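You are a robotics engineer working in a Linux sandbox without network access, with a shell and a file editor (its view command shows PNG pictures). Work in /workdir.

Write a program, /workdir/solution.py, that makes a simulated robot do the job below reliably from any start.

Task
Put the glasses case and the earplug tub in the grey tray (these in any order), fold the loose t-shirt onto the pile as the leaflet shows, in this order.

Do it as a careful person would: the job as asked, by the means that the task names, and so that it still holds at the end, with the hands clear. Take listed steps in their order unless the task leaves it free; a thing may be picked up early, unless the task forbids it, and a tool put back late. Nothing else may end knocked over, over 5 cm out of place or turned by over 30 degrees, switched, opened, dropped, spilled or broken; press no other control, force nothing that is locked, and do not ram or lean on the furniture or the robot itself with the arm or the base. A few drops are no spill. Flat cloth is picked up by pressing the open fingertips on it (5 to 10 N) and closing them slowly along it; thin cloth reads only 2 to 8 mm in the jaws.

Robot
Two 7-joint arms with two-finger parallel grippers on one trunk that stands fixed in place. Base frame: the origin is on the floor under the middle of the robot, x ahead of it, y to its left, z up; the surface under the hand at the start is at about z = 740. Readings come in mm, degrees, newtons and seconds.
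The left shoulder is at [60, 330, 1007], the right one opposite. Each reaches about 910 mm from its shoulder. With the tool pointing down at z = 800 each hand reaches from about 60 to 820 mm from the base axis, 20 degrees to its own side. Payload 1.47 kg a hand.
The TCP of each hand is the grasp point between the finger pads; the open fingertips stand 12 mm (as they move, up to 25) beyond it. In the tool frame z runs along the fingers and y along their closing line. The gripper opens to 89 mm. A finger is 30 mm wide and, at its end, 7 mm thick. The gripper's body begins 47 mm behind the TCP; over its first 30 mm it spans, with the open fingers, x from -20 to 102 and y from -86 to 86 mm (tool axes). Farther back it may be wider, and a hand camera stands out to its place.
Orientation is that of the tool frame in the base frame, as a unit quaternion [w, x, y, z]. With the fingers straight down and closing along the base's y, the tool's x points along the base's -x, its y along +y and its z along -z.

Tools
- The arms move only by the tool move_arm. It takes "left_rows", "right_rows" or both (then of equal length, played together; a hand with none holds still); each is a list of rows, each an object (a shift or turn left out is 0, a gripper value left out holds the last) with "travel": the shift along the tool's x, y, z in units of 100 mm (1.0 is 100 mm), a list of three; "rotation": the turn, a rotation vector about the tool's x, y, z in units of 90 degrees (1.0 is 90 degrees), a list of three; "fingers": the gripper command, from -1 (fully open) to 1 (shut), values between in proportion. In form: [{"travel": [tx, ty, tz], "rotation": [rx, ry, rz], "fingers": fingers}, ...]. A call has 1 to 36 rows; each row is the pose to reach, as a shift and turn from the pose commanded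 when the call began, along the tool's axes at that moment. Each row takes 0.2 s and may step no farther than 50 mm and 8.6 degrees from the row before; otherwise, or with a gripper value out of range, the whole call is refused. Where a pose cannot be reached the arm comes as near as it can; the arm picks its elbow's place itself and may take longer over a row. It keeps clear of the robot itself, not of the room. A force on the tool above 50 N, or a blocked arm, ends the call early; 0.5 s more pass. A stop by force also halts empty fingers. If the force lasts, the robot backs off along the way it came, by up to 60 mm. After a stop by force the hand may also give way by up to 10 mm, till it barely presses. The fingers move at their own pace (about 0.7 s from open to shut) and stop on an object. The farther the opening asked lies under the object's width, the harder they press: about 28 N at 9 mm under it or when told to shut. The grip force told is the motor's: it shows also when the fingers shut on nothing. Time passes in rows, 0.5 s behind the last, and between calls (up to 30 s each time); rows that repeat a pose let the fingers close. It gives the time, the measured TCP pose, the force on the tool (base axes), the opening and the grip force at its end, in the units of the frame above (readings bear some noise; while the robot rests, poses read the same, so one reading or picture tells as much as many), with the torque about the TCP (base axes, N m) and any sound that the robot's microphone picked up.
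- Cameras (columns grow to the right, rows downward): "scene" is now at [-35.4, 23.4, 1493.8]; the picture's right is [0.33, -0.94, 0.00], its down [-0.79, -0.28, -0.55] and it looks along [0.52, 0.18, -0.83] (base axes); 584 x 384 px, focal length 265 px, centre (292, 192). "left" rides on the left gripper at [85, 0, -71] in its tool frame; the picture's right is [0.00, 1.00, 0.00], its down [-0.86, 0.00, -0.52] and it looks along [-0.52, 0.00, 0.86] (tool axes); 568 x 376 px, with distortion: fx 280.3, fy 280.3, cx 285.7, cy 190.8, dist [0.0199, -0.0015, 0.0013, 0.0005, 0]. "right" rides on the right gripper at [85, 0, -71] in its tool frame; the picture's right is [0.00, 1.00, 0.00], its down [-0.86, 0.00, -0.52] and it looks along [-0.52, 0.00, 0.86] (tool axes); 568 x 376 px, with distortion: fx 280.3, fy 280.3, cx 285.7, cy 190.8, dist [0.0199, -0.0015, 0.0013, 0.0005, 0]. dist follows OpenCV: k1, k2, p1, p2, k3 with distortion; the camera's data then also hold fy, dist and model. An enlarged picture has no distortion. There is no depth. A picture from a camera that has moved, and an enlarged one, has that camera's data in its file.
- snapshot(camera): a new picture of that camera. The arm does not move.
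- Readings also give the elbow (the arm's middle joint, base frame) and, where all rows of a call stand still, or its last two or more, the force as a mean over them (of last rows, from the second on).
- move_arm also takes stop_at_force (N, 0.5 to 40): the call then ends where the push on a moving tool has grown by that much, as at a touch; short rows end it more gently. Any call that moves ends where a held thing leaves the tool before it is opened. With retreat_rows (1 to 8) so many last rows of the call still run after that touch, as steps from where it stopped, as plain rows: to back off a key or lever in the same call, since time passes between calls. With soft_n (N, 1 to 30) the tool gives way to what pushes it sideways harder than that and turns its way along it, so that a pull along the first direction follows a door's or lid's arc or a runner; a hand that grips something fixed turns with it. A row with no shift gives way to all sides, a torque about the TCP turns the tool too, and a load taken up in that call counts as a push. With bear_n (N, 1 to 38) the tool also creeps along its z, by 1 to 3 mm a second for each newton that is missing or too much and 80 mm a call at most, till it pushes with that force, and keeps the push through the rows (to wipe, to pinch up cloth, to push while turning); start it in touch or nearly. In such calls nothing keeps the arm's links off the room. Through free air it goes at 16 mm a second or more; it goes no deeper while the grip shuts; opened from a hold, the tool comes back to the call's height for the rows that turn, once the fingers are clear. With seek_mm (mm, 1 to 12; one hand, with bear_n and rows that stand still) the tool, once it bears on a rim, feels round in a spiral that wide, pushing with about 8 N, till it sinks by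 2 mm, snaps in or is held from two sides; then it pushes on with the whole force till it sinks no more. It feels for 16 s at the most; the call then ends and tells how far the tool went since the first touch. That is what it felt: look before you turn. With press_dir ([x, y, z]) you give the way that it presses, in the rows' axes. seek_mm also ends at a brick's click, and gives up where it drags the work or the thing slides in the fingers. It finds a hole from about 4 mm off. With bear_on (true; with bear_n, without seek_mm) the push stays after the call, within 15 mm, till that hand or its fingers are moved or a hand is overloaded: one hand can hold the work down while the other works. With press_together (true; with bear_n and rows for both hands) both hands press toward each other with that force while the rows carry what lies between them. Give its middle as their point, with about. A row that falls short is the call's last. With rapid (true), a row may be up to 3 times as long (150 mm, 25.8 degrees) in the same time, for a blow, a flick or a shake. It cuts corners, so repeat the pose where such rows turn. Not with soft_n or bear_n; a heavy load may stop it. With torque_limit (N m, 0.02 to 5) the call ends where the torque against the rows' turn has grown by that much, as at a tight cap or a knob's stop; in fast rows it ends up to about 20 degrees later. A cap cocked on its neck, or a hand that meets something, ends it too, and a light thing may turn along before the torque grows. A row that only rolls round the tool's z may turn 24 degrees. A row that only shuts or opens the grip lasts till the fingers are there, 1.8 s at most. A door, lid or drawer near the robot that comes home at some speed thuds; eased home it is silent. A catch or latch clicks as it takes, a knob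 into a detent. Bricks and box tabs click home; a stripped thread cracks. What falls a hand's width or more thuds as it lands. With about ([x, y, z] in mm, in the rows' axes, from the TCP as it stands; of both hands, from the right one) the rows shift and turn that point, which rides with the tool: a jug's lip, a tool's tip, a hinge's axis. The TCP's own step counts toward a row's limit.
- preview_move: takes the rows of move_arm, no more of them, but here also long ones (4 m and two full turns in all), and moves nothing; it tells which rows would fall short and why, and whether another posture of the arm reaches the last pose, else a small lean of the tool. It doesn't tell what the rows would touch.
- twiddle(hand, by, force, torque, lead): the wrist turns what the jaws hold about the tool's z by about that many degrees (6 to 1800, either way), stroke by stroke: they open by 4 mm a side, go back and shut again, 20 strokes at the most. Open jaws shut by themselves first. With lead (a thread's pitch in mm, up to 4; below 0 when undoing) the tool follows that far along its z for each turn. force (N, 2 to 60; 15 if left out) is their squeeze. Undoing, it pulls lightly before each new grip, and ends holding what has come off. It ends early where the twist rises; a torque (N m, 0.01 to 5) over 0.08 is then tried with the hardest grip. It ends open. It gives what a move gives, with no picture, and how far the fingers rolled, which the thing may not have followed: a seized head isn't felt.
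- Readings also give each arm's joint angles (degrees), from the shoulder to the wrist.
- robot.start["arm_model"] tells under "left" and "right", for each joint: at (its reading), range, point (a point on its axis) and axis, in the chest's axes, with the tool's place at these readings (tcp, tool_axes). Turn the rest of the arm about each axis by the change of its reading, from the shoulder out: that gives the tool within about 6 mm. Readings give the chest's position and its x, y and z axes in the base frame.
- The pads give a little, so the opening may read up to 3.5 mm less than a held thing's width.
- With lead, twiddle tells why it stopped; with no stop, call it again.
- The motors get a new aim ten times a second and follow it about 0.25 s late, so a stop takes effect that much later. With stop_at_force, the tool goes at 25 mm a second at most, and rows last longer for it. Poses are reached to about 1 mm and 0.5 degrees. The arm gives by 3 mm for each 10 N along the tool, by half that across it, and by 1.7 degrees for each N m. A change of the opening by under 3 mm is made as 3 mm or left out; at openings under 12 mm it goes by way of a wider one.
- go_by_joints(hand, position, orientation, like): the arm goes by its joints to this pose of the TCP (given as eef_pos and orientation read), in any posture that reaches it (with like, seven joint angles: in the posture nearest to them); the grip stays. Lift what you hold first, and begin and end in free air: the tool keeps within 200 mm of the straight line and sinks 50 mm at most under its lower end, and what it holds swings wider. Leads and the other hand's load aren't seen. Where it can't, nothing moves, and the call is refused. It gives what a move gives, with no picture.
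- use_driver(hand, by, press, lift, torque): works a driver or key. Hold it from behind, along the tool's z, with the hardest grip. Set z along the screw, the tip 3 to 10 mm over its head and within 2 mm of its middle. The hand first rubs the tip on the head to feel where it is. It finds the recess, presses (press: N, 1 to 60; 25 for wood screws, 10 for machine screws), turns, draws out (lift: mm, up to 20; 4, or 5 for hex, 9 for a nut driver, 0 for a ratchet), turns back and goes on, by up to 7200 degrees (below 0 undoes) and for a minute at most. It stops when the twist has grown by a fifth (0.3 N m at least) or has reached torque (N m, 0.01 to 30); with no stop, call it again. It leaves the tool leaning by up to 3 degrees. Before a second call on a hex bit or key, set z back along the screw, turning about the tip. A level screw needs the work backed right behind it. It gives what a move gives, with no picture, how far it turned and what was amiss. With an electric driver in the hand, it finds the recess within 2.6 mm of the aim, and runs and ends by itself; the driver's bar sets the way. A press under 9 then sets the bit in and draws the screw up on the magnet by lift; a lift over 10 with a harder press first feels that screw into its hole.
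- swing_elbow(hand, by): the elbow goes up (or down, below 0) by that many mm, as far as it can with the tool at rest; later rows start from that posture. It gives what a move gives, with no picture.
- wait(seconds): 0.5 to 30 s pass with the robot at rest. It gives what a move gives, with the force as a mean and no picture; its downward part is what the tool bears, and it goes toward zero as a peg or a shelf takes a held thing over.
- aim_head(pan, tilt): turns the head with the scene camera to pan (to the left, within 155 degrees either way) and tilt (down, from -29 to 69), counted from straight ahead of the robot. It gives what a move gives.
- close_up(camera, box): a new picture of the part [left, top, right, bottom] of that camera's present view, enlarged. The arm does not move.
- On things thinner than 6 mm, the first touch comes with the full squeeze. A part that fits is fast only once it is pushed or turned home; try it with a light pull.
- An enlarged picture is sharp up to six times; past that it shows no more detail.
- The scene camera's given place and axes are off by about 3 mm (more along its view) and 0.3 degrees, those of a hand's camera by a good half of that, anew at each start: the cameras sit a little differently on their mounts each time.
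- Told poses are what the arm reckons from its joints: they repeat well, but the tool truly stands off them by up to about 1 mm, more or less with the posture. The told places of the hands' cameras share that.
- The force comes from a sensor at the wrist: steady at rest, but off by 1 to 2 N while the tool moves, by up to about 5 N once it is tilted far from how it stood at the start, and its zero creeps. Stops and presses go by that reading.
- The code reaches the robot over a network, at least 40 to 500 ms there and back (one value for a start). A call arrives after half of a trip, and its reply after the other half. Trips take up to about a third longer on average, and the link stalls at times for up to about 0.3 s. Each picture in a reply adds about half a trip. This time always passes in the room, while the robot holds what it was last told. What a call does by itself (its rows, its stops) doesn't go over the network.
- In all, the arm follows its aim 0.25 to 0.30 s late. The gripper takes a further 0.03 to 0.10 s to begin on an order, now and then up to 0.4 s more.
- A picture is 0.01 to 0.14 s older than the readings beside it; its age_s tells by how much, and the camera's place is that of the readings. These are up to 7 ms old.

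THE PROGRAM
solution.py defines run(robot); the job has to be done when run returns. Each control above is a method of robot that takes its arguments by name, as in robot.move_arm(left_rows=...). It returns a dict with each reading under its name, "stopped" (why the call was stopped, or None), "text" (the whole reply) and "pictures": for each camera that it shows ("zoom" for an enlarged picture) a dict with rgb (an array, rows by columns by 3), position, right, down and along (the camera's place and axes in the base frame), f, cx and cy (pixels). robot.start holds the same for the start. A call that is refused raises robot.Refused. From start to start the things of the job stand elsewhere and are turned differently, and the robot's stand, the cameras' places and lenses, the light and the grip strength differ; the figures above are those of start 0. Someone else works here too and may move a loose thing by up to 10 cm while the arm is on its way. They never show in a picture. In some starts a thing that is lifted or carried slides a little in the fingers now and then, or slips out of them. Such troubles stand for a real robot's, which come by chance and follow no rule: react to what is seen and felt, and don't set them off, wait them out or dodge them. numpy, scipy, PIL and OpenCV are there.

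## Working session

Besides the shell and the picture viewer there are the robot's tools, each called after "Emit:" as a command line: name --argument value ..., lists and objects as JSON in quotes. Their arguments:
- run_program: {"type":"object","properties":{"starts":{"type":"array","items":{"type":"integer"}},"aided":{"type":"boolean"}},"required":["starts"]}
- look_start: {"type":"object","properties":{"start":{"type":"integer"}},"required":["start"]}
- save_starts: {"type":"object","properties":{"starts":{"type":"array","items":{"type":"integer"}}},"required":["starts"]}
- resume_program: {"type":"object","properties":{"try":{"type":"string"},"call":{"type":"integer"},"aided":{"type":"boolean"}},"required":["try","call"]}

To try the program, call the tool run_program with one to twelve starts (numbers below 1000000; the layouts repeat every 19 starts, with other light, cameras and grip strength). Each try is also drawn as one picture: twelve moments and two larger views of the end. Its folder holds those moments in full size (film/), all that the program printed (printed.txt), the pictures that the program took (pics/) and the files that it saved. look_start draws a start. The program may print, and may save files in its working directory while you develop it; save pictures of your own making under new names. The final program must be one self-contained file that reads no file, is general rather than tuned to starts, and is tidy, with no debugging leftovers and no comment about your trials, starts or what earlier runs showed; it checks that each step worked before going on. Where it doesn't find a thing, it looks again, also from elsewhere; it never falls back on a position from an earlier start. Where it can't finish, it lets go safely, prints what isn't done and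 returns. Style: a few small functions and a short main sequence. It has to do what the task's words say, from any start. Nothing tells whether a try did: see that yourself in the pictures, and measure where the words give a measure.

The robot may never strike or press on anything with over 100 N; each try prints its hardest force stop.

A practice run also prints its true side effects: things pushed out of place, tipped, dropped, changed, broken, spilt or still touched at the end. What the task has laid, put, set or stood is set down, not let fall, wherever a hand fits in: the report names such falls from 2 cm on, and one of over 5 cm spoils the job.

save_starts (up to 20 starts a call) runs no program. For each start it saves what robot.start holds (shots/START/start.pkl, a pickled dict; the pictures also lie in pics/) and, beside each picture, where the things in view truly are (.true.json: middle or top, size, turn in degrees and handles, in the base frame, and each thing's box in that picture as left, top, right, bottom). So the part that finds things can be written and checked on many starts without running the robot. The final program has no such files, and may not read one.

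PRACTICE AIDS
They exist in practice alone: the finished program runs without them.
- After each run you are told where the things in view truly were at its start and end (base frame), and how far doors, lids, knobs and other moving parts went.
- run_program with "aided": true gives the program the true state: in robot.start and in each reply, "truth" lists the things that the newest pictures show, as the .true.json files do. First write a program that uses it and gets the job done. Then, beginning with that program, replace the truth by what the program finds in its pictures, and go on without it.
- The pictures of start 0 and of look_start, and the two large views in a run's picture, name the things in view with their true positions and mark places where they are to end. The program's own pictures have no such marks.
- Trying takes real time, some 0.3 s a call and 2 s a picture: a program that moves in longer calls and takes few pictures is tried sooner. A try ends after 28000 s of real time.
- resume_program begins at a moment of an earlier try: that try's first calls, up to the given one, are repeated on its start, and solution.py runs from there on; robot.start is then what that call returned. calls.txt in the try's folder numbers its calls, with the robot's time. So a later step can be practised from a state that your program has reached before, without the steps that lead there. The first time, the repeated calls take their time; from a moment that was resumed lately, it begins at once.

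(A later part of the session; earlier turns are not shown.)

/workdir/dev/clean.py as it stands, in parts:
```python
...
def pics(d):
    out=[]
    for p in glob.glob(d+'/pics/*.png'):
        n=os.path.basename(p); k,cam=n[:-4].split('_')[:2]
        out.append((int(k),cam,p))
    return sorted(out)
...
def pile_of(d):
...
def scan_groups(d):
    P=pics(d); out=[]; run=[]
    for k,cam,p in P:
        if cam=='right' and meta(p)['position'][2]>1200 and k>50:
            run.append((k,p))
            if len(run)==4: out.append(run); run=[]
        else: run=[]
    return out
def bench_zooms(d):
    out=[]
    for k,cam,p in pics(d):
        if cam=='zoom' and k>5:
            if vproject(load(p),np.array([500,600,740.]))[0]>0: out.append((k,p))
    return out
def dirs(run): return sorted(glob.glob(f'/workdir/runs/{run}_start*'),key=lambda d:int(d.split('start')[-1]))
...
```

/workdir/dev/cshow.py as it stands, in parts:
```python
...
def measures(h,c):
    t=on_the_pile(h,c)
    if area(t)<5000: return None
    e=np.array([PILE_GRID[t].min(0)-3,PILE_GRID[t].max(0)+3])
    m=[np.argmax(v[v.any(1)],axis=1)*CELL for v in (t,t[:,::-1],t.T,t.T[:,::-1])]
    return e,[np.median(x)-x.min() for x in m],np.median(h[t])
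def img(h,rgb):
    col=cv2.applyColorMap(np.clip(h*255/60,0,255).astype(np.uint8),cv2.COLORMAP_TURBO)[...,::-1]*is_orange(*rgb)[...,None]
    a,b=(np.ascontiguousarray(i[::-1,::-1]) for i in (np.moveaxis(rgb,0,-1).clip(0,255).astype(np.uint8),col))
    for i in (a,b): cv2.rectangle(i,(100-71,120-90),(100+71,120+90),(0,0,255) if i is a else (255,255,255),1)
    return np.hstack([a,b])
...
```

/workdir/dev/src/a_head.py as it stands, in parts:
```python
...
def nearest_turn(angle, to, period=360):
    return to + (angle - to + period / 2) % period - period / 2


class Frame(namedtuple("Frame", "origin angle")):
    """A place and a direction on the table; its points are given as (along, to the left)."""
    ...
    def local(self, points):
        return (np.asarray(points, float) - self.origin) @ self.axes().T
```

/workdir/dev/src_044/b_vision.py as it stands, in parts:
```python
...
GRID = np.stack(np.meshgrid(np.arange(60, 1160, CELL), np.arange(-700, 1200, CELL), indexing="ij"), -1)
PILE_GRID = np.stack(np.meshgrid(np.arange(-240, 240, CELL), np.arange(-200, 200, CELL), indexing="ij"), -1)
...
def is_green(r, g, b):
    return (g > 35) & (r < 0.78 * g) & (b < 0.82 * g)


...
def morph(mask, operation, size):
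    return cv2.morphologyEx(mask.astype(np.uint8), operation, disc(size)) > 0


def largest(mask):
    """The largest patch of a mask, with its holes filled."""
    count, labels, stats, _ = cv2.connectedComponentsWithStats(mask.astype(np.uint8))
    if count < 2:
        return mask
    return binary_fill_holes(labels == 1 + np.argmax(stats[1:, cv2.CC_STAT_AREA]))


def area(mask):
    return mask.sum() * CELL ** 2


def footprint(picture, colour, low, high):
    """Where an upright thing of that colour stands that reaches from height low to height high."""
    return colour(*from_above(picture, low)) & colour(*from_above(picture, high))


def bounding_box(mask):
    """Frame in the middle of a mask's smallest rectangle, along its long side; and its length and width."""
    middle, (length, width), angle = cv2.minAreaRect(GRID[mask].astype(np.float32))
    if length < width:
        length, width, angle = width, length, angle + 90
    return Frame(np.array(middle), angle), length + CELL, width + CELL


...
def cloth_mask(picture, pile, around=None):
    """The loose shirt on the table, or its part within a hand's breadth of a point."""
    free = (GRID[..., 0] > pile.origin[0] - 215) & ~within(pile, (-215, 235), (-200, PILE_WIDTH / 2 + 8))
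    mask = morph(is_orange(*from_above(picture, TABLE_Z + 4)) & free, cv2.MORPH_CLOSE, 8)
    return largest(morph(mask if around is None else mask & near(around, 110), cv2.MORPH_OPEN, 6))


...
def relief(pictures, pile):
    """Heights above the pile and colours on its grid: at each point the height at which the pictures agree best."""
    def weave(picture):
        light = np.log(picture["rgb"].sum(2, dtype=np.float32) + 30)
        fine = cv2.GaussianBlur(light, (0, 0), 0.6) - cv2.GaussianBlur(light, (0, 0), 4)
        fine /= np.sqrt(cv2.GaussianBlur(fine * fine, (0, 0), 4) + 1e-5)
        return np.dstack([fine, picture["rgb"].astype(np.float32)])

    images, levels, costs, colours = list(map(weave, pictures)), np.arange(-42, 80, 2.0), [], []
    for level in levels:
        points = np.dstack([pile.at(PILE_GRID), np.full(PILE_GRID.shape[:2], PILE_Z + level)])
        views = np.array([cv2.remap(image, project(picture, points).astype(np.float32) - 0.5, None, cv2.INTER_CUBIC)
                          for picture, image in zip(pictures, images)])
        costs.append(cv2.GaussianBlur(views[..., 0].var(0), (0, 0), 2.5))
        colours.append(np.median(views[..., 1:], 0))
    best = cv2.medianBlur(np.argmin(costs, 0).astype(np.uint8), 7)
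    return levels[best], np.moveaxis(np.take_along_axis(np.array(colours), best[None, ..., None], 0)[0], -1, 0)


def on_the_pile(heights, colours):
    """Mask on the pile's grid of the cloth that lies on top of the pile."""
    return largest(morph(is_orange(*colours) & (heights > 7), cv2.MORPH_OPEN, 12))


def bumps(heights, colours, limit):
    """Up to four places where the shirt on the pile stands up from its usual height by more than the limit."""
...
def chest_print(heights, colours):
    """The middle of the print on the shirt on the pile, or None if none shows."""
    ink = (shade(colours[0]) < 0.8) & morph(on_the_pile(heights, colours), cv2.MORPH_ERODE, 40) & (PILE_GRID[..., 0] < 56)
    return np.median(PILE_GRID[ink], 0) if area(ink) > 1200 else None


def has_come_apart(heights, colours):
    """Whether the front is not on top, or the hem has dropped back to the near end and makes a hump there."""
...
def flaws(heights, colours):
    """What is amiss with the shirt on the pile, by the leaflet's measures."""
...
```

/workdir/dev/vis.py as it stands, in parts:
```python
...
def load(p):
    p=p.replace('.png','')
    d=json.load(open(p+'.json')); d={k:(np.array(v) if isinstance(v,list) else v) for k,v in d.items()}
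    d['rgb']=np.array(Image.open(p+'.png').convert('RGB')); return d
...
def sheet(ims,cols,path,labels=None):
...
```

View /tmp/a.png

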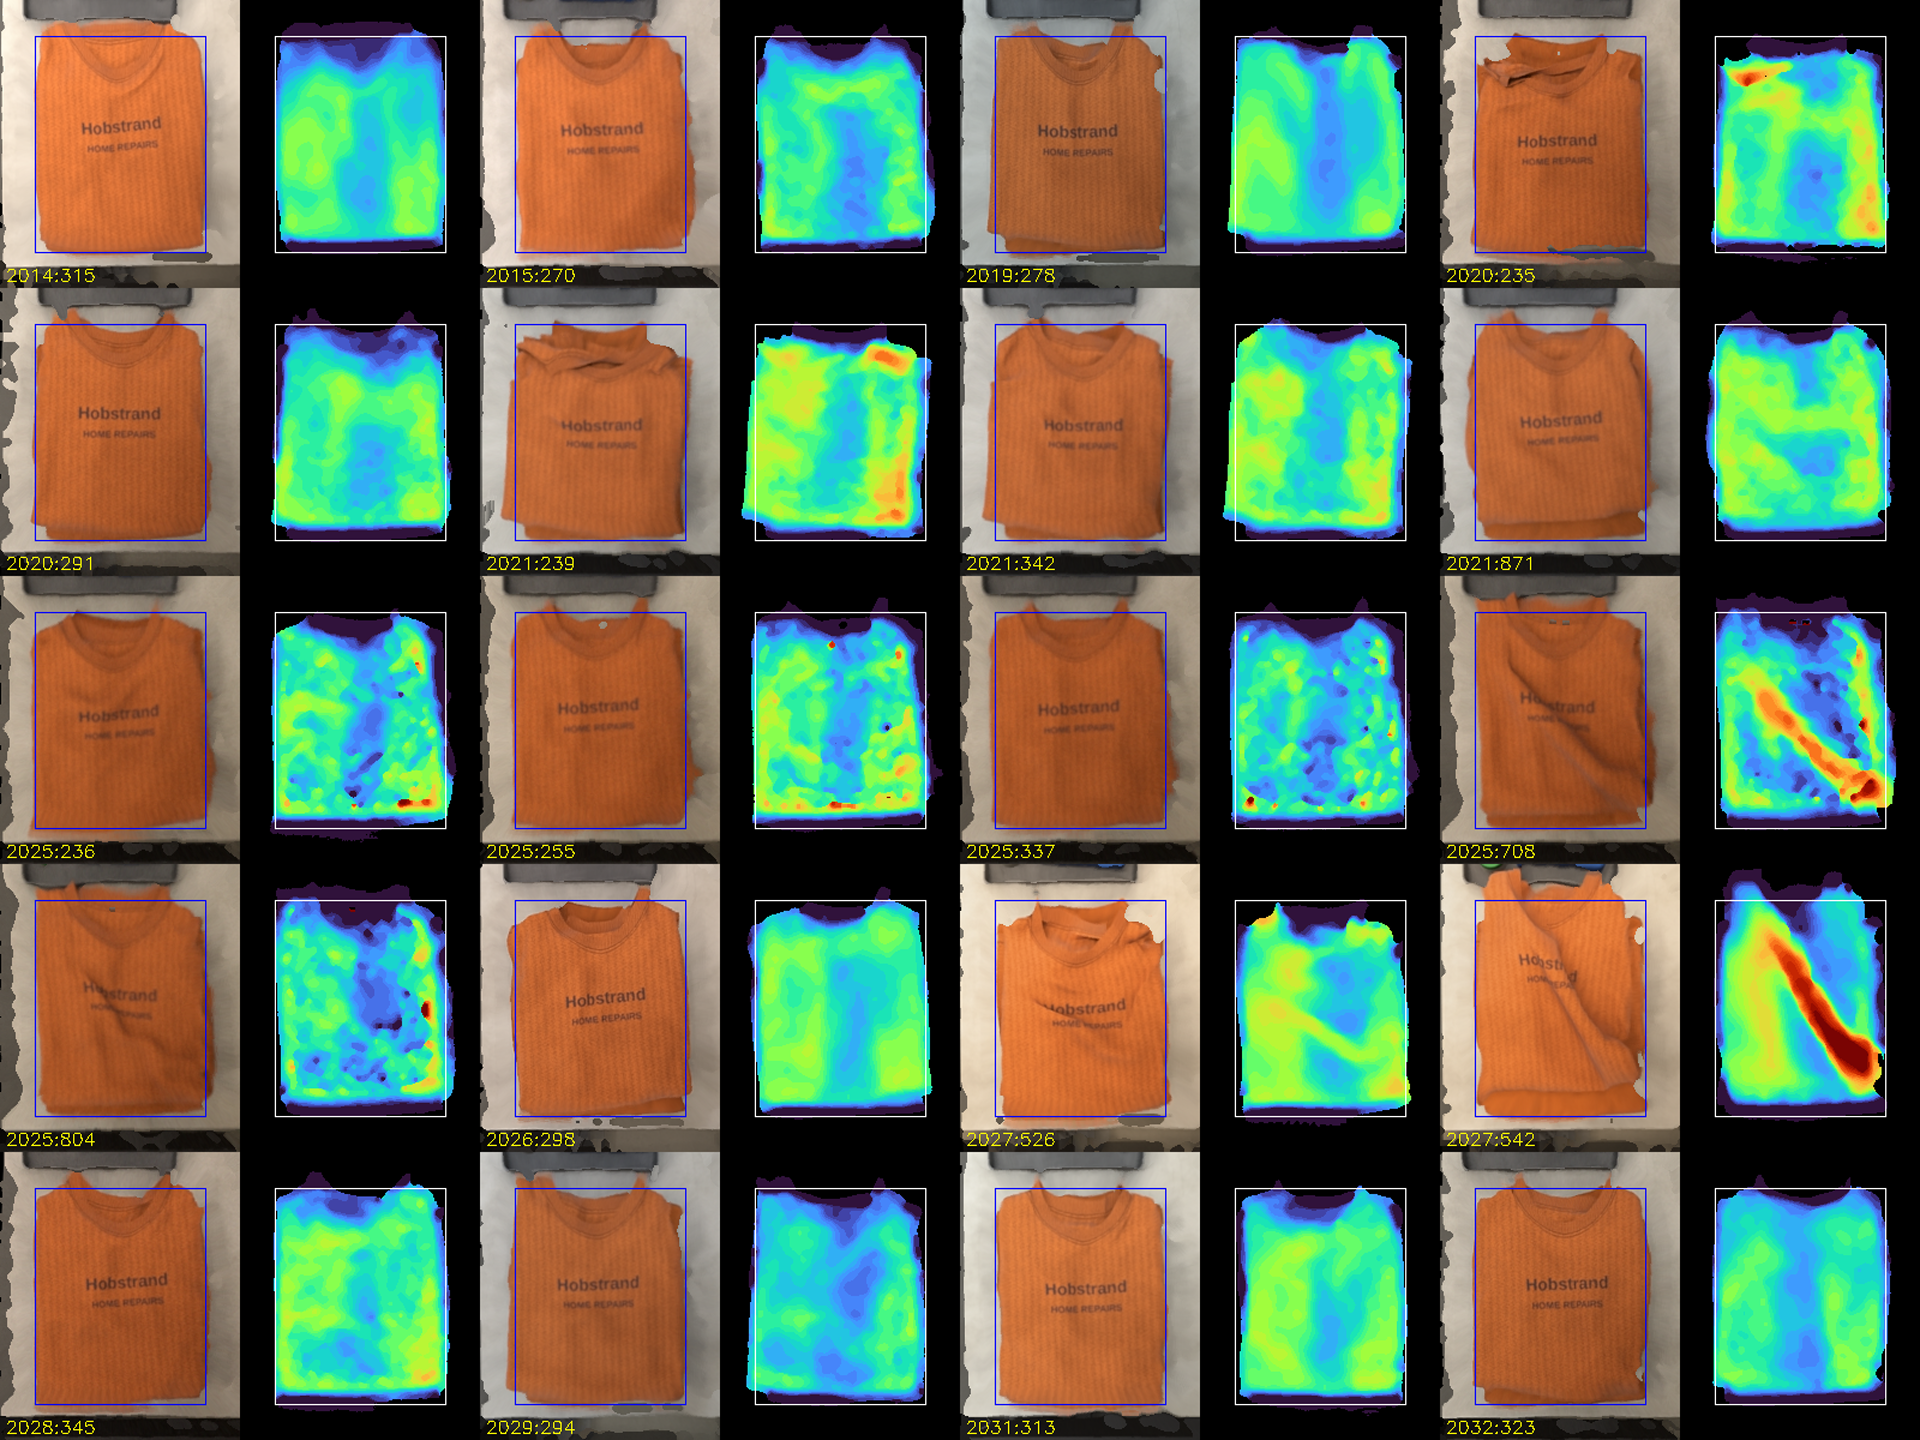

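View /tmp/b.png

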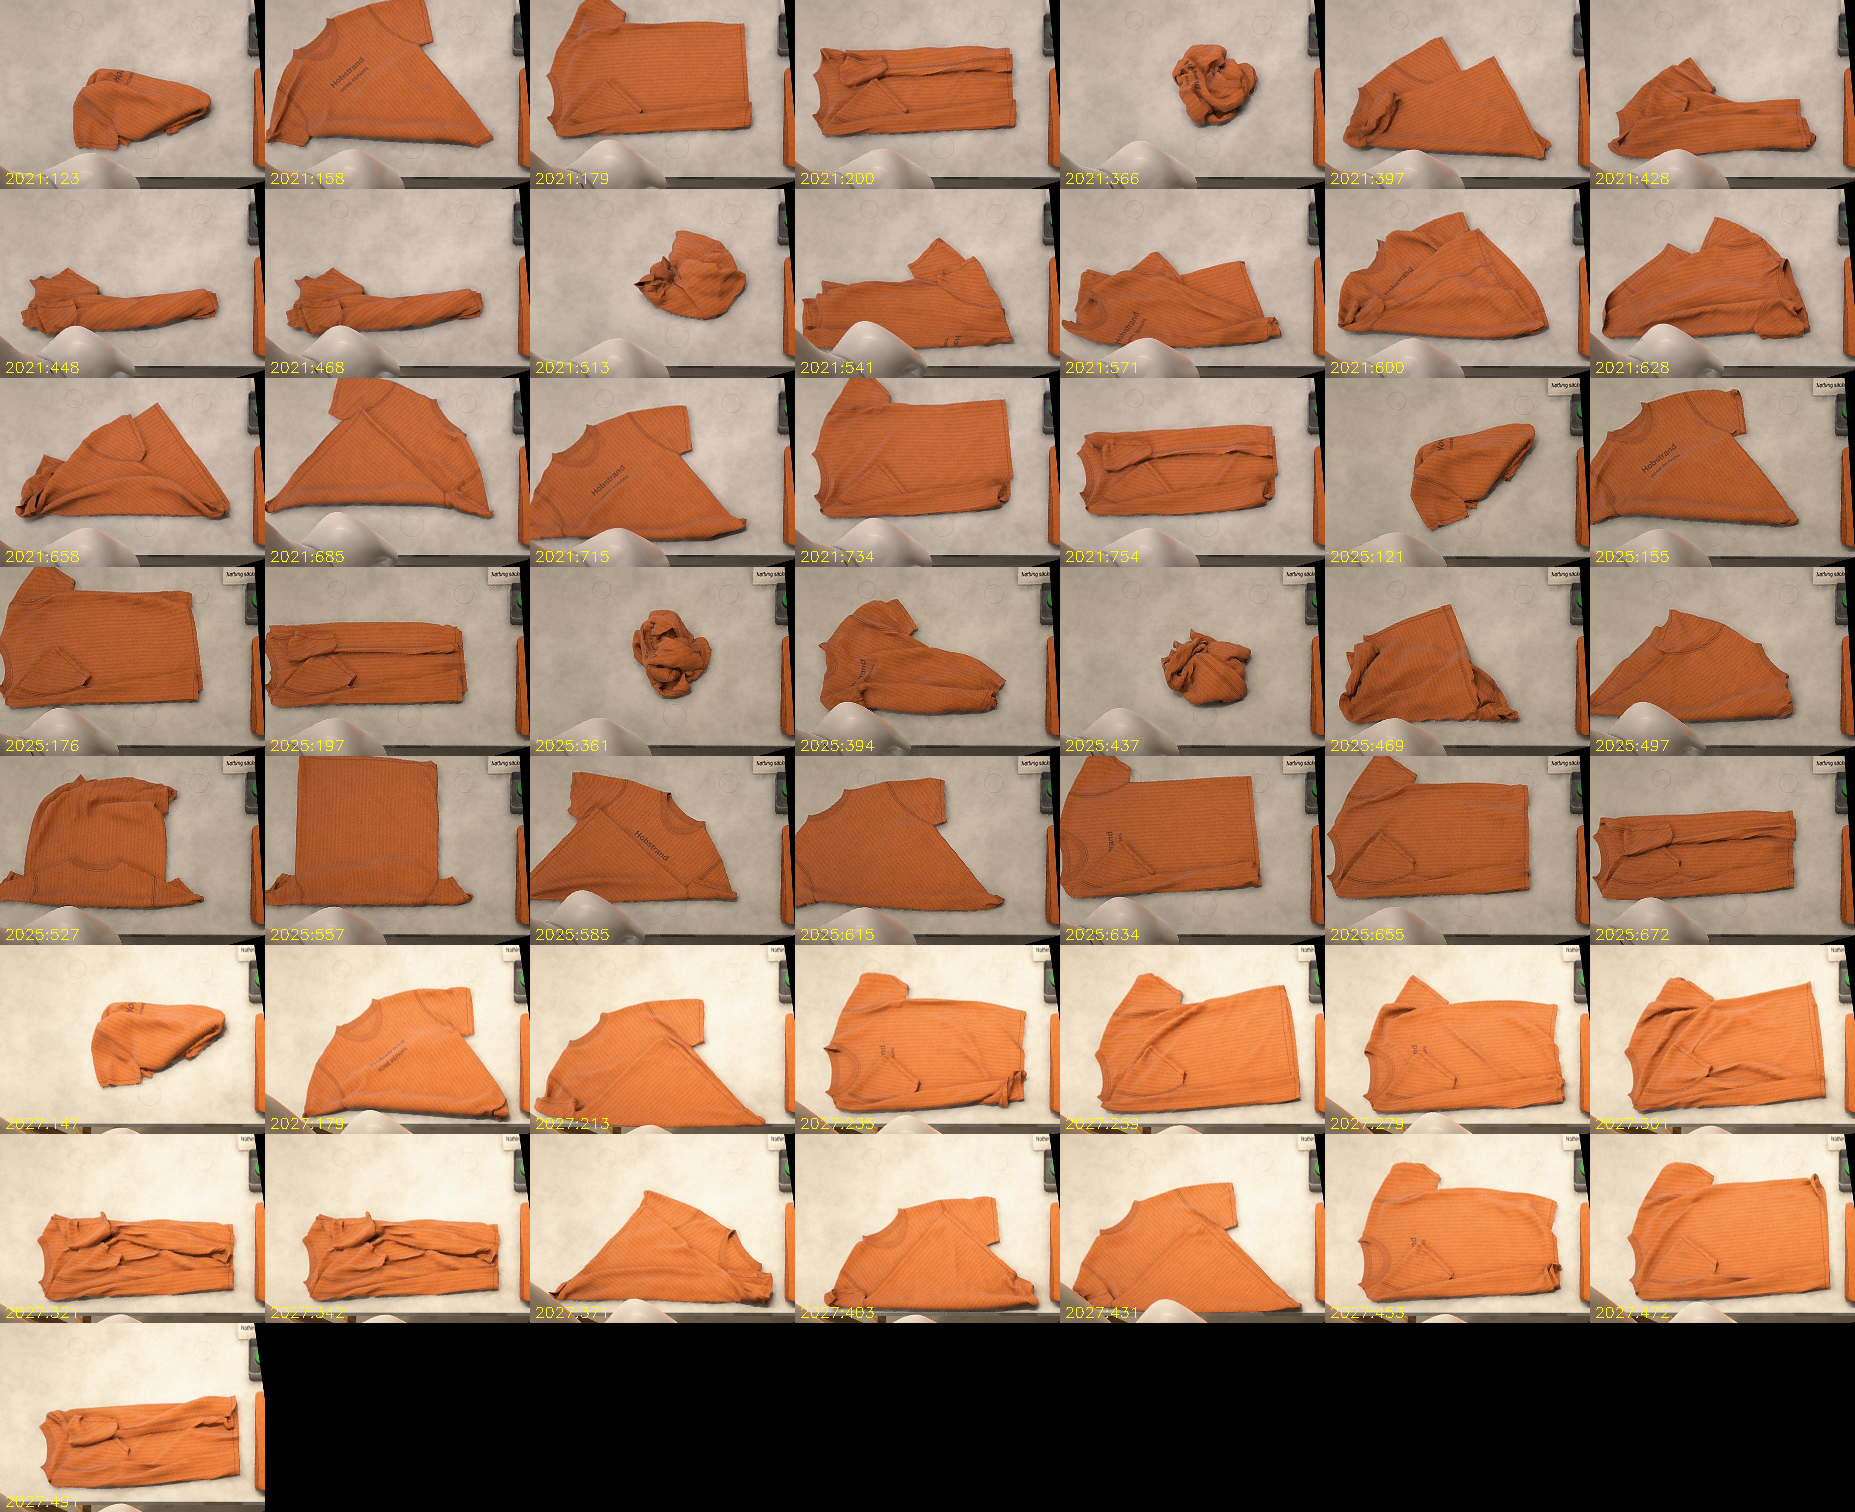

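```bash
cd /workdir; cat > /tmp/t_w.py <<'E'
import sys,pickle; sys.path.insert(0,'/workdir/dev')
from cshow import *
R=pickle.load(open('/tmp/cscans_044.pkl','rb'))
for d in dirs('044'):
    s=d.split('start')[-1]; pile=pile_of(d); Z=bench_zooms(d); prev=0
    sc=[(k,h,c) for n,k,h,c in R if n==s and area(on_the_pile(h,c))>20000]
    for k,h,c in sc:
        z=[p for kk,p in Z if kk<k][-1]
        if z==prev: continue
        prev=z
        m=cloth_mask(load(z),pile); st,L,W=bounding_box(m); st=Frame(st.origin,nearest_turn(st.angle,-90,180))
        a,u=st.local(GRID[m]).T; a=a-a.min()
        f=lambda v:(u[np.abs(a-v)<15].min(),u[np.abs(a-v)<15].max())
        t=on_the_pile(h,c); x,y=PILE_GRID[t].T
        g=lambda v:(y[np.abs(x-v)<20].min()-3,y[np.abs(x-v)<20].max()+3)
        print(s,k,'strip %.0f x %.0f'%(L,W),[tuple(int(q) for q in f(v)) for v in (70,200,350,500,640)],'| pile',[tuple(int(q) for q in g(v)) for v in (110,0,-140)],int(np.ptp(y)+6))
d='/workdir/runs/044_start2027'; pile=pile_of(d)
for k,cam,p in pics(d)[:40]:
    if cam=='scene':
        pic=load(p); print(k,[int(area(largest(morph(footprint(pic,is_green,f+26,f+34),cv2.MORPH_CLOSE,14)))) for f in (779,744)],end='; ')
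print()
for d in dirs('044'):
    print(d[-4:],[int(area(largest(morph(footprint(load(p),is_green,805,813),cv2.MORPH_CLOSE,14)))) for k,cam,p in pics(d)[:14] if cam=='scene'],end=' ')
E
python3 /tmp/t_w.py; ls runs/044_start2027/pics | grep png | head -30 | tr '\n' ' '
```

```text
2014 243 strip 679 x 286 [(-141, 140), (-136, 137), (-136, 142), (-123, 120), (-118, 101)] | pile [(-139, 137), (-145, 141), (-141, 133)] 286
2015 237 strip 690 x 288 [(-139, 139), (-140, 140), (-142, 142), (-134, 138), (-126, 134)] | pile [(-131, 135), (-149, 137), (-161, 135)] 298
2019 236 strip 686 x 285 [(-139, 141), (-140, 139), (-138, 137), (-135, 138), (-111, 131)] | pile [(-129, 141), (-139, 147), (-141, 153)] 296
2020 235 strip 685 x 286 [(-137, 129), (-138, 134), (-141, 139), (-142, 137), (-132, 129)] | pile [(-131, 131), (-143, 145), (-151, 149)] 300
2021 239 strip 692 x 297 [(-147, 145), (-145, 138), (-141, 142), (-138, 146), (-132, 137)] | pile [(-155, 143), (-151, 155), (-141, 165)] 320
2021 791 strip 679 x 295 [(-136, 146), (-140, 141), (-146, 142), (-142, 146), (-123, 139)] | pile [(-143, 151), (-151, 153), (-149, 141)] 306
2025 236 strip 696 x 284 [(-140, 136), (-137, 138), (-138, 138), (-139, 136), (-140, 122)] | pile [(-125, 147), (-141, 149), (-157, 145)] 308
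2025 708 strip 702 x 286 [(-138, 139), (-138, 140), (-139, 138), (-138, 142), (-130, 131)] | pile [(-139, 141), (-153, 137), (-159, 133)] 304
2026 235 strip 688 x 282 [(-139, 137), (-135, 131), (-136, 132), (-132, 138), (-133, 136)] | pile [(-137, 155), (-147, 149), (-157, 135)] 312
2027 526 strip 686 x 284 [(-123, 138), (-133, 136), (-140, 133), (-139, 125), (-134, 135)] | pile [(-129, 131), (-151, 141), (-155, 133)] 296
2028 236 strip 679 x 282 [(-140, 135), (-137, 136), (-139, 139), (-131, 137), (-131, 120)] | pile [(-135, 141), (-151, 143), (-149, 141)] 296
2029 238 strip 694 x 289 [(-138, 139), (-141, 135), (-142, 143), (-142, 136), (-143, 139)] | pile [(-131, 143), (-143, 147), (-145, 157)] 304
2031 243 strip 693 x 279 [(-133, 138), (-136, 132), (-138, 134), (-135, 137), (-125, 123)] | pile [(-131, 131), (-143, 133), (-141, 133)] 276
2032 236 strip 694 x 286 [(-142, 140), (-141, 141), (-141, 139), (-136, 133), (-132, 132)] | pile [(-139, 141), (-151, 141), (-139, 145)] 298
0 [436, 500]; 9 [372, 432]; 19 [360, 424]; 31 [376, 424]; 33 [356, 424]; 35 [280, 324]; 37 [596, 684]; 44 [372, 404]; 56 [356, 400]; 58 [1040, 780]; 81 [1008, 1120]; 93 [1008, 1132]; 105 [1016, 1112]; 126 [1044, 1168]; 137 [1040, 1164]; 146 [1044, 1172]; 
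2014 [456, 556, 544, 544, 308, 412, 1288] 2015 [1512, 1552, 1556, 1548, 2076] 2019 [1620, 1624, 1620, 1632, 2156] 2020 [868, 1416, 1420, 1428, 1928] 2021 [1340, 1376, 1372, 1372, 1752] 2025 [1540, 1564, 1564, 1564, 1792] 2026 [1432, 1452, 1448, 1452, 1152] 2027 [436, 372, 360, 376, 356, 280, 596, 372] 2028 [628, 1304, 1304, 1288, 1356] 2029 [1540, 1584, 1560, 1576, 1932] 2031 [316, 560, 560, 344, 244, 304, 1308] 2032 [1576, 1564, 1580, 1572, 1972] 000_left.png 000_right.png 000_scene.png 009_scene.png 013_right.png 019_scene.png 020_zoom.png 024_right.png 025_right.png 031_scene.png 033_scene.png 035_scene.png 037_scene.png 044_scene.png 045_zoom.png 049_right.png 050_right.png 056_scene.png 058_scene.png 063_right.png 066_right.png 081_scene.png 082_zoom.png 086_right.png 087_right.png 093_scene.png 094_zoom.png 097_right.png 098_right.png 105_scene.png 
```

```bash
cd /workdir; cat > /tmp/t_n.py <<'E'
import sys,pickle; sys.path.insert(0,'/workdir/dev')
from cshow import *
import clean
src=clean.src
def variant(a,b,agg,med):
    s=src.replace("cv2.GaussianBlur(light, (0, 0), 0.6) - cv2.GaussianBlur(light, (0, 0), 4)",f"cv2.GaussianBlur(light, (0, 0), {a}) - cv2.GaussianBlur(light, (0, 0), {b})").replace("var(0), (0, 0), 2.5)",f"var(0), (0, 0), {agg})").replace("astype(np.uint8), 7)",f"astype(np.uint8), {med})")
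    g={}; exec(s,g); return g['relief']
cases=[('2025',321),('2025',255),('2021',342),('2026',298)]
VS=[(0.6,4,2.5,7),(0.6,4,4,9),(1.0,4,3.5,9),(0.4,2,4,9)]
def job(a):
    (s,k),v=a; d=f'/workdir/runs/044_start{s}'; g=[g for g in scan_groups(d) if g[0][0]==k][0]
    return variant(*v)([load(p) for _,p in g],pile_of(d))
from multiprocessing import Pool
J=[(c,v) for c in cases for v in VS]
with Pool(2) as p: R=p.map(job,J)
ims=[];L=[]
for (c,v),(h,rgb) in zip(J,R):
    h=h.astype(np.float32); e,st,med=measures(h,rgb); print(c,v,e.T.ravel(),e[1]-e[0],med,len(bumps(h,rgb,8)),flaws(h,rgb))
    ims.append(img(h,rgb)); L.append(f'{c[0]} {v}')
sheet(ims,4,'/tmp/a.png',L)
E
time python3 /tmp/t_n.py
```

```text
('2025', 321) (0.6, 4, 2.5, 7) [-167.  167. -147.  151.] [334. 298.] 16.0 2 ["it is not the pile's size", 'something stands up']
('2025', 321) (0.6, 4, 4, 9) [-167.  159. -147.  151.] [326. 298.] 16.0 1 ["it is not the pile's size"]
('2025', 321) (1.0, 4, 3.5, 9) [-165.  159. -145.  151.] [324. 296.] 16.0 1 ["it is not the pile's size"]
('2025', 321) (0.4, 2, 4, 9) [-173.  163. -155.  151.] [336. 306.] 16.0 1 ["it is not the pile's size"]
('2025', 255) (0.6, 4, 2.5, 7) [-169.  169. -153.  149.] [338. 302.] 22.0 4 []
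('2025', 255) (0.6, 4, 4, 9) [-169.  167. -153.  149.] [336. 302.] 22.0 3 ["it is not the pile's size"]
('2025', 255) (1.0, 4, 3.5, 9) [-167.  165. -151.  149.] [332. 300.] 22.0 4 ["it is not the pile's size"]
('2025', 255) (0.4, 2, 4, 9) [-175.  171. -155.  149.] [346. 304.] 22.0 4 ['something stands up']
('2021', 342) (0.6, 4, 2.5, 7) [-175.  181. -157.  163.] [356. 320.] 24.0 3 ["it is not the pile's size"]
('2021', 342) (0.6, 4, 4, 9) [-173.  179. -157.  163.] [352. 320.] 24.0 1 ["it is not the pile's size"]
('2021', 342) (1.0, 4, 3.5, 9) [-171.  179. -155.  163.] [350. 318.] 24.0 2 ["it is not the pile's size"]
('2021', 342) (0.4, 2, 4, 9) [-181.  187. -157.  163.] [368. 320.] 22.0 1 ["it is not the pile's size"]
('2026', 298) (0.6, 4, 2.5, 7) [-175.  181. -155.  149.] [356. 304.] 24.0 0 []
('2026', 298) (0.6, 4, 4, 9) [-171.  181. -157.  151.] [352. 308.] 24.0 0 []
('2026', 298) (1.0, 4, 3.5, 9) [-169.  179. -157.  149.] [348. 306.] 24.0 0 []
('2026', 298) (0.4, 2, 4, 9) [-173.  183. -155.  151.] [356. 306.] 24.0 0 []
real	0m10.310s
user	0m18.774s
sys	0m0.485s
```

View /tmp/a.png

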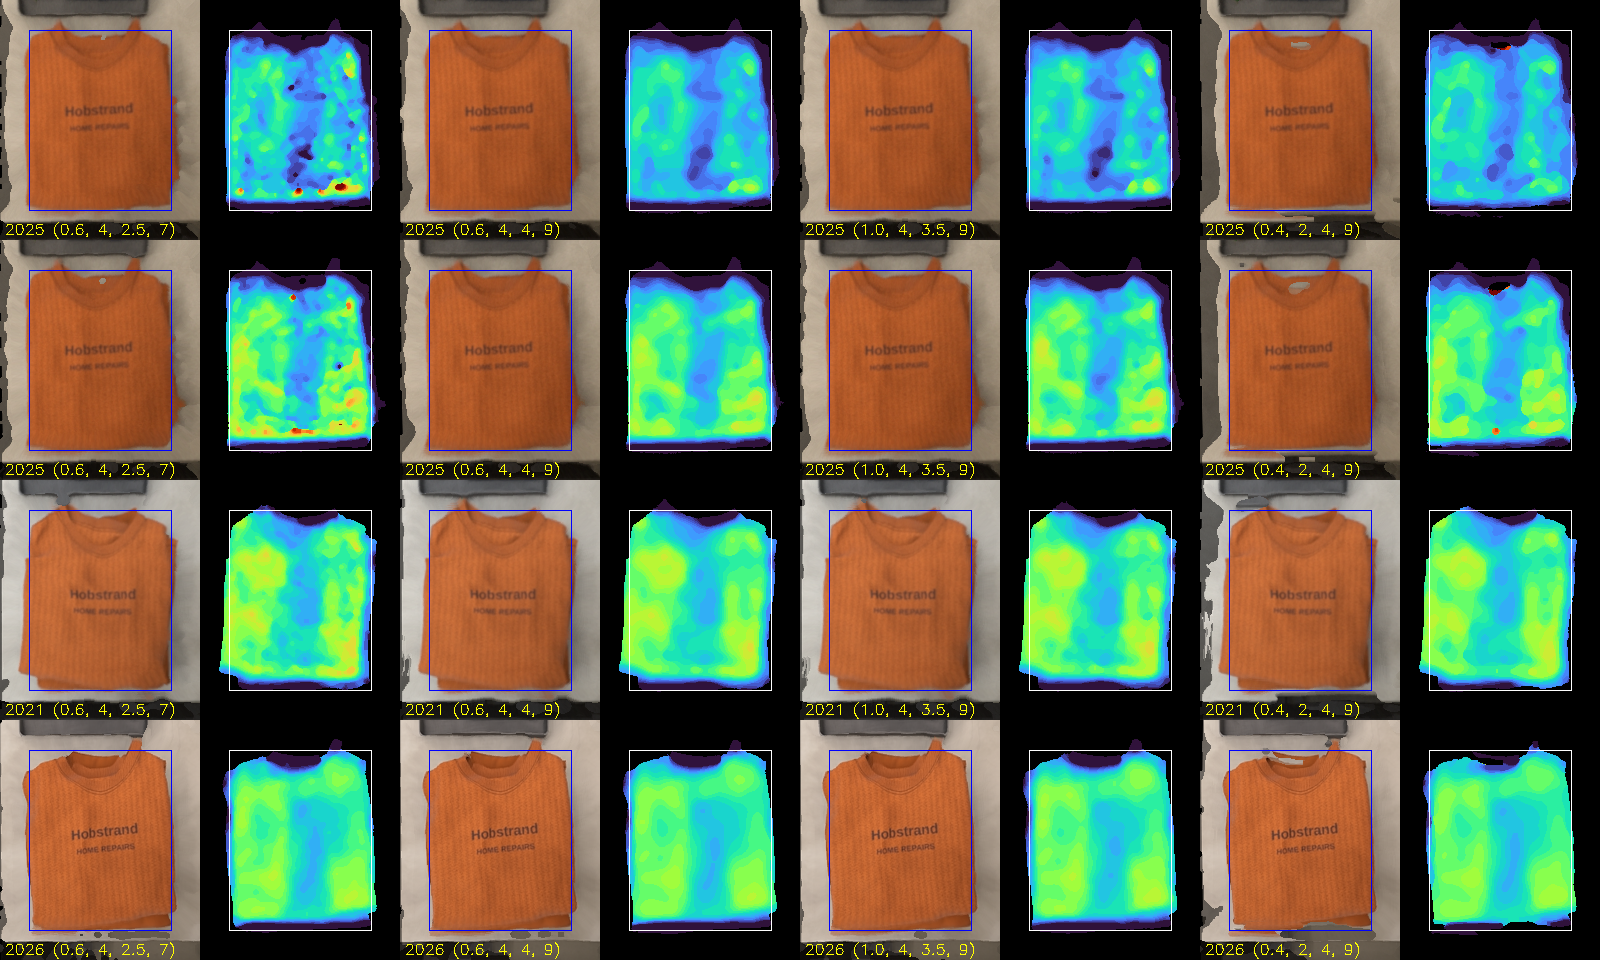

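```bash
cd /workdir; python3 - <<'E'
import sys; sys.path.insert(0,'/workdir/dev')
from cshow import *
ims=[];L=[]
for s,ks in (('2027',(31,33,35,37,56,58)),('2014',(31,33,35,37)),('2031',(31,33,35,37))):
    for k,cam,p in pics(f'/workdir/runs/044_start{s}'):
        if k in ks and cam=='scene':
            pic=load(p); px,py=pile_of(f'/workdir/runs/044_start{s}').origin
            c=vproject(pic,np.array([px+36,py+34,810.])).astype(int); im=pic['rgb'][max(c[1]-45,0):c[1]+45,max(c[0]-60,0):c[0]+60]
            m=is_green(*np.moveaxis(im.astype(float),-1,0))
            ims.append(cv2.resize(np.hstack([im,im*m[...,None]]),(600,225),interpolation=cv2.INTER_NEAREST)); L.append(f'{s}:{k}')
sheet(ims,3,'/tmp/b.png',L)
E
cat > /tmp/t_n2.py <<'E'
import sys,pickle; sys.path.insert(0,'/workdir/dev')
from cshow import *
import clean
s=clean.src.replace("cv2.GaussianBlur(light, (0, 0), 0.6) - cv2.GaussianBlur(light, (0, 0), 4)","cv2.GaussianBlur(light, (0, 0), 0.5) - cv2.GaussianBlur(light, (0, 0), 2.5)").replace("var(0), (0, 0), 2.5)","var(0), (0, 0), 3.5)").replace("astype(np.uint8), 7)","astype(np.uint8), 9)")
g={}; exec(s,g)
def one(d):
    return [(d.split('start')[-1],gr[0][0],*[a.astype(np.float32) for a in g['relief']([load(p) for k,p in gr],pile_of(d))]) for gr in scan_groups(d)]
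from multiprocessing import Pool
with Pool(2) as p: N=sum(p.map(one,dirs('044')),[])
pickle.dump(N,open('/tmp/cscans_044n.pkl','wb'))
O=pickle.load(open('/tmp/cscans_044.pkl','rb'))
sh=lambda f:','.join(x.split()[-1] for x in f)
for (s_,k,h,c),(_,_,h2,c2) in zip(O,N):
    if measures(h,c) is None or chest_print(h,c) is None: print(s_,k,'empty',area(on_the_pile(h2,c2)),has_come_apart(h2,c2)); continue
    e,_,m=measures(h,c); e2,_,m2=measures(h2,c2)
    print(s_,k,(e[1]-e[0]).astype(int),len(bumps(h,c,8)),sh(flaws(h,c)),'->',e2.T.ravel().astype(int),(e2[1]-e2[0]).astype(int),m2,len(bumps(h2,c2,8)),has_come_apart(h2,c2) and 'APART' or '',sh(flaws(h2,c2)))
E
python3 /tmp/t_n2.py
```

```text
2014 243 [350 286] 4  -> [-177  181 -145  139] [358 284] 24.0 4  
2014 270 [354 286] 1  -> [-177  179 -147  139] [356 286] 22.0 1  
2014 285 [352 290] 0  -> [-177  181 -147  141] [358 288] 22.0 0  
2014 301 [350 290] 1  -> [-169  179 -145  143] [348 288] 22.0 1  
2014 315 [352 290] 0  -> [-167  183 -145  143] [350 288] 20.0 0  
2015 237 [330 298] 1 pile's,size,up,creased -> [-179  157 -161  139] [336 300] 22.0 2  size,up,creased
2015 251 [348 302] 1  -> [-179  177 -161  139] [356 300] 20.0 1  
2015 270 [342 302] 0  -> [-173  175 -161  141] [348 302] 20.0 0  
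2019 236 [354 296] 4 creased -> [-175  179 -141  155] [354 296] 24.0 4  creased
2019 250 [350 298] 1  -> [-169  181 -143  155] [350 298] 24.0 1  
2019 264 [352 300] 1  -> [-169  183 -143  155] [352 298] 24.0 0  
2019 278 [348 300] 0  -> [-167  183 -145  155] [350 300] 22.0 0  
2020 235 [334 300] 4 size,up,creased -> [-175  159 -149  149] [334 298] 24.0 4  size,up,creased
2020 249 [346 298] 3  -> [-173  173 -149  149] [346 298] 22.0 4  
2020 275 [350 304] 0  -> [-177  177 -153  149] [354 302] 22.0 1  
2020 291 [338 304] 0  -> [-167  173 -153  149] [340 302] 22.0 1  
2021 239 [342 320] 4 size,up,creased -> [-179  163 -155  165] [342 320] 26.0 4  size,up,creased
2021 253 [362 320] 4 size -> [-179  187 -155  165] [366 320] 24.0 4  size
2021 277 [360 318] 2 size -> [-177  187 -155  163] [364 318] 24.0 3  size
2021 295 [362 318] 1 size -> [-177  187 -155  163] [364 318] 24.0 1  size
2021 310 [362 318] 2 size -> [-177  187 -155  163] [364 318] 24.0 1  size
2021 328 [360 318] 2 size -> [-181  187 -157  161] [368 318] 24.0 2  size
2021 342 [356 320] 3 size -> [-181  187 -157  163] [368 320] 24.0 1  size
2021 456 empty 3916.0 True
2021 499 empty 3512.0 True
2021 791 [332 306] 4 size,up,creased -> [-169  165 -153  153] [334 306] 28.0 4  size,up,creased
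2021 804 [346 308] 4 up -> [-171  177 -153  153] [348 306] 28.0 4  up
2021 833 [348 308] 4  -> [-169  183 -153  157] [352 310] 26.0 4  
2021 858 [346 308] 1  -> [-169  181 -153  157] [350 310] 24.0 1  
2021 871 [348 312] 0 size -> [-169  181 -153  157] [350 310] 24.0 0  
2025 236 [350 308] 1  -> [-177  177 -157  149] [354 306] 20.0 2  
2025 255 [338 302] 4  -> [-173  171 -155  149] [344 304] 22.0 3  
2025 280 [344 300] 3  -> [-173  169 -151  151] [342 302] 18.0 2  
2025 300 [336 302] 3 size -> [-169  167 -155  151] [336 306] 16.0 1  size,square
2025 321 [334 298] 2 size,up -> [-169  163 -149  151] [332 300] 16.0 2  size
2025 337 [338 300] 3  -> [-173  169 -151  151] [342 302] 18.0 1  
2025 425 empty 5260.0 True
2025 708 [348 304] 4 up -> [-167  179 -163  141] [346 304] 20.0 4  up
2025 732 [342 302] 4 up -> [-167  177 -163  141] [344 304] 18.0 3  
2025 757 [344 302] 4 up -> [-167  175 -161  141] [342 302] 20.0 2  up
2025 779 [348 302] 4  -> [-169  177 -161  141] [346 302] 18.0 4  
2025 804 [346 302] 3 up -> [-167  179 -161  141] [346 302] 18.0 3  
2026 235 [334 312] 4 size,up,creased -> [-173  165 -157  155] [338 312] 28.0 4  size,up,creased
2026 249 [344 310] 4  -> [-173  175 -157  153] [348 310] 26.0 4  
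2026 280 [356 308] 2  -> [-175  183 -157  151] [358 308] 26.0 2  
2026 298 [356 304] 0  -> [-175  183 -155  151] [358 306] 24.0 0  
2027 329 empty 0.0 True
2027 526 [342 296] 4 creased -> [-179  165 -155  141] [344 296] 24.0 4  creased
2027 542 [368 276] 4 up -> [-163  209 -143  135] [372 278] 24.0 4 APART pile's,up
2028 236 [332 296] 4 pile's,size,up,creased -> [-179  155 -151  143] [334 294] 28.0 4  pile's,size,up,creased
2028 250 [356 294] 4 up -> [-179  179 -151  143] [358 294] 28.0 4  up
2028 281 [358 298] 4  -> [-177  191 -151  143] [368 294] 24.0 4  
2028 305 [358 298] 4  -> [-177  191 -151  145] [368 296] 24.0 1  
2028 328 [364 298] 2  -> [-177  191 -151  143] [368 294] 24.0 2  
2028 345 [364 298] 1  -> [-179  191 -151  145] [370 296] 22.0 1  
2029 238 [350 304] 2  -> [-181  167 -145  155] [348 300] 20.0 4  
2029 262 [340 306] 1  -> [-177  177 -147  159] [354 306] 16.0 1  
2029 276 [352 306] 2  -> [-177  177 -149  155] [354 304] 18.0 2  
2029 294 [346 304] 0  -> [-177  177 -145  157] [354 302] 18.0 0  
2031 243 [340 276] 4 up -> [-173  167 -143  135] [340 278] 28.0 4  
2031 274 [356 278] 1  -> [-173  185 -143  133] [358 276] 26.0 1  
2031 288 [356 278] 4  -> [-175  183 -143  137] [358 280] 26.0 3  
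2031 313 [354 284] 0  -> [-175  183 -147  135] [358 282] 24.0 0  
2032 236 [340 298] 4 up,creased -> [-175  159 -151  145] [334 296] 24.0 4  size,up,creased
2032 250 [360 298] 4  -> [-175  181 -151  145] [356 296] 24.0 4  
2032 274 [354 298] 1  -> [-175  181 -153  145] [356 298] 22.0 1  
2032 289 [346 296] 1  -> [-175  173 -153  145] [348 298] 22.0 1  
2032 308 [350 298] 1  -> [-169  185 -151  145] [354 296] 22.0 1  
2032 323 [348 300] 0  -> [-169  185 -153  147] [354 300] 20.0 0  
```

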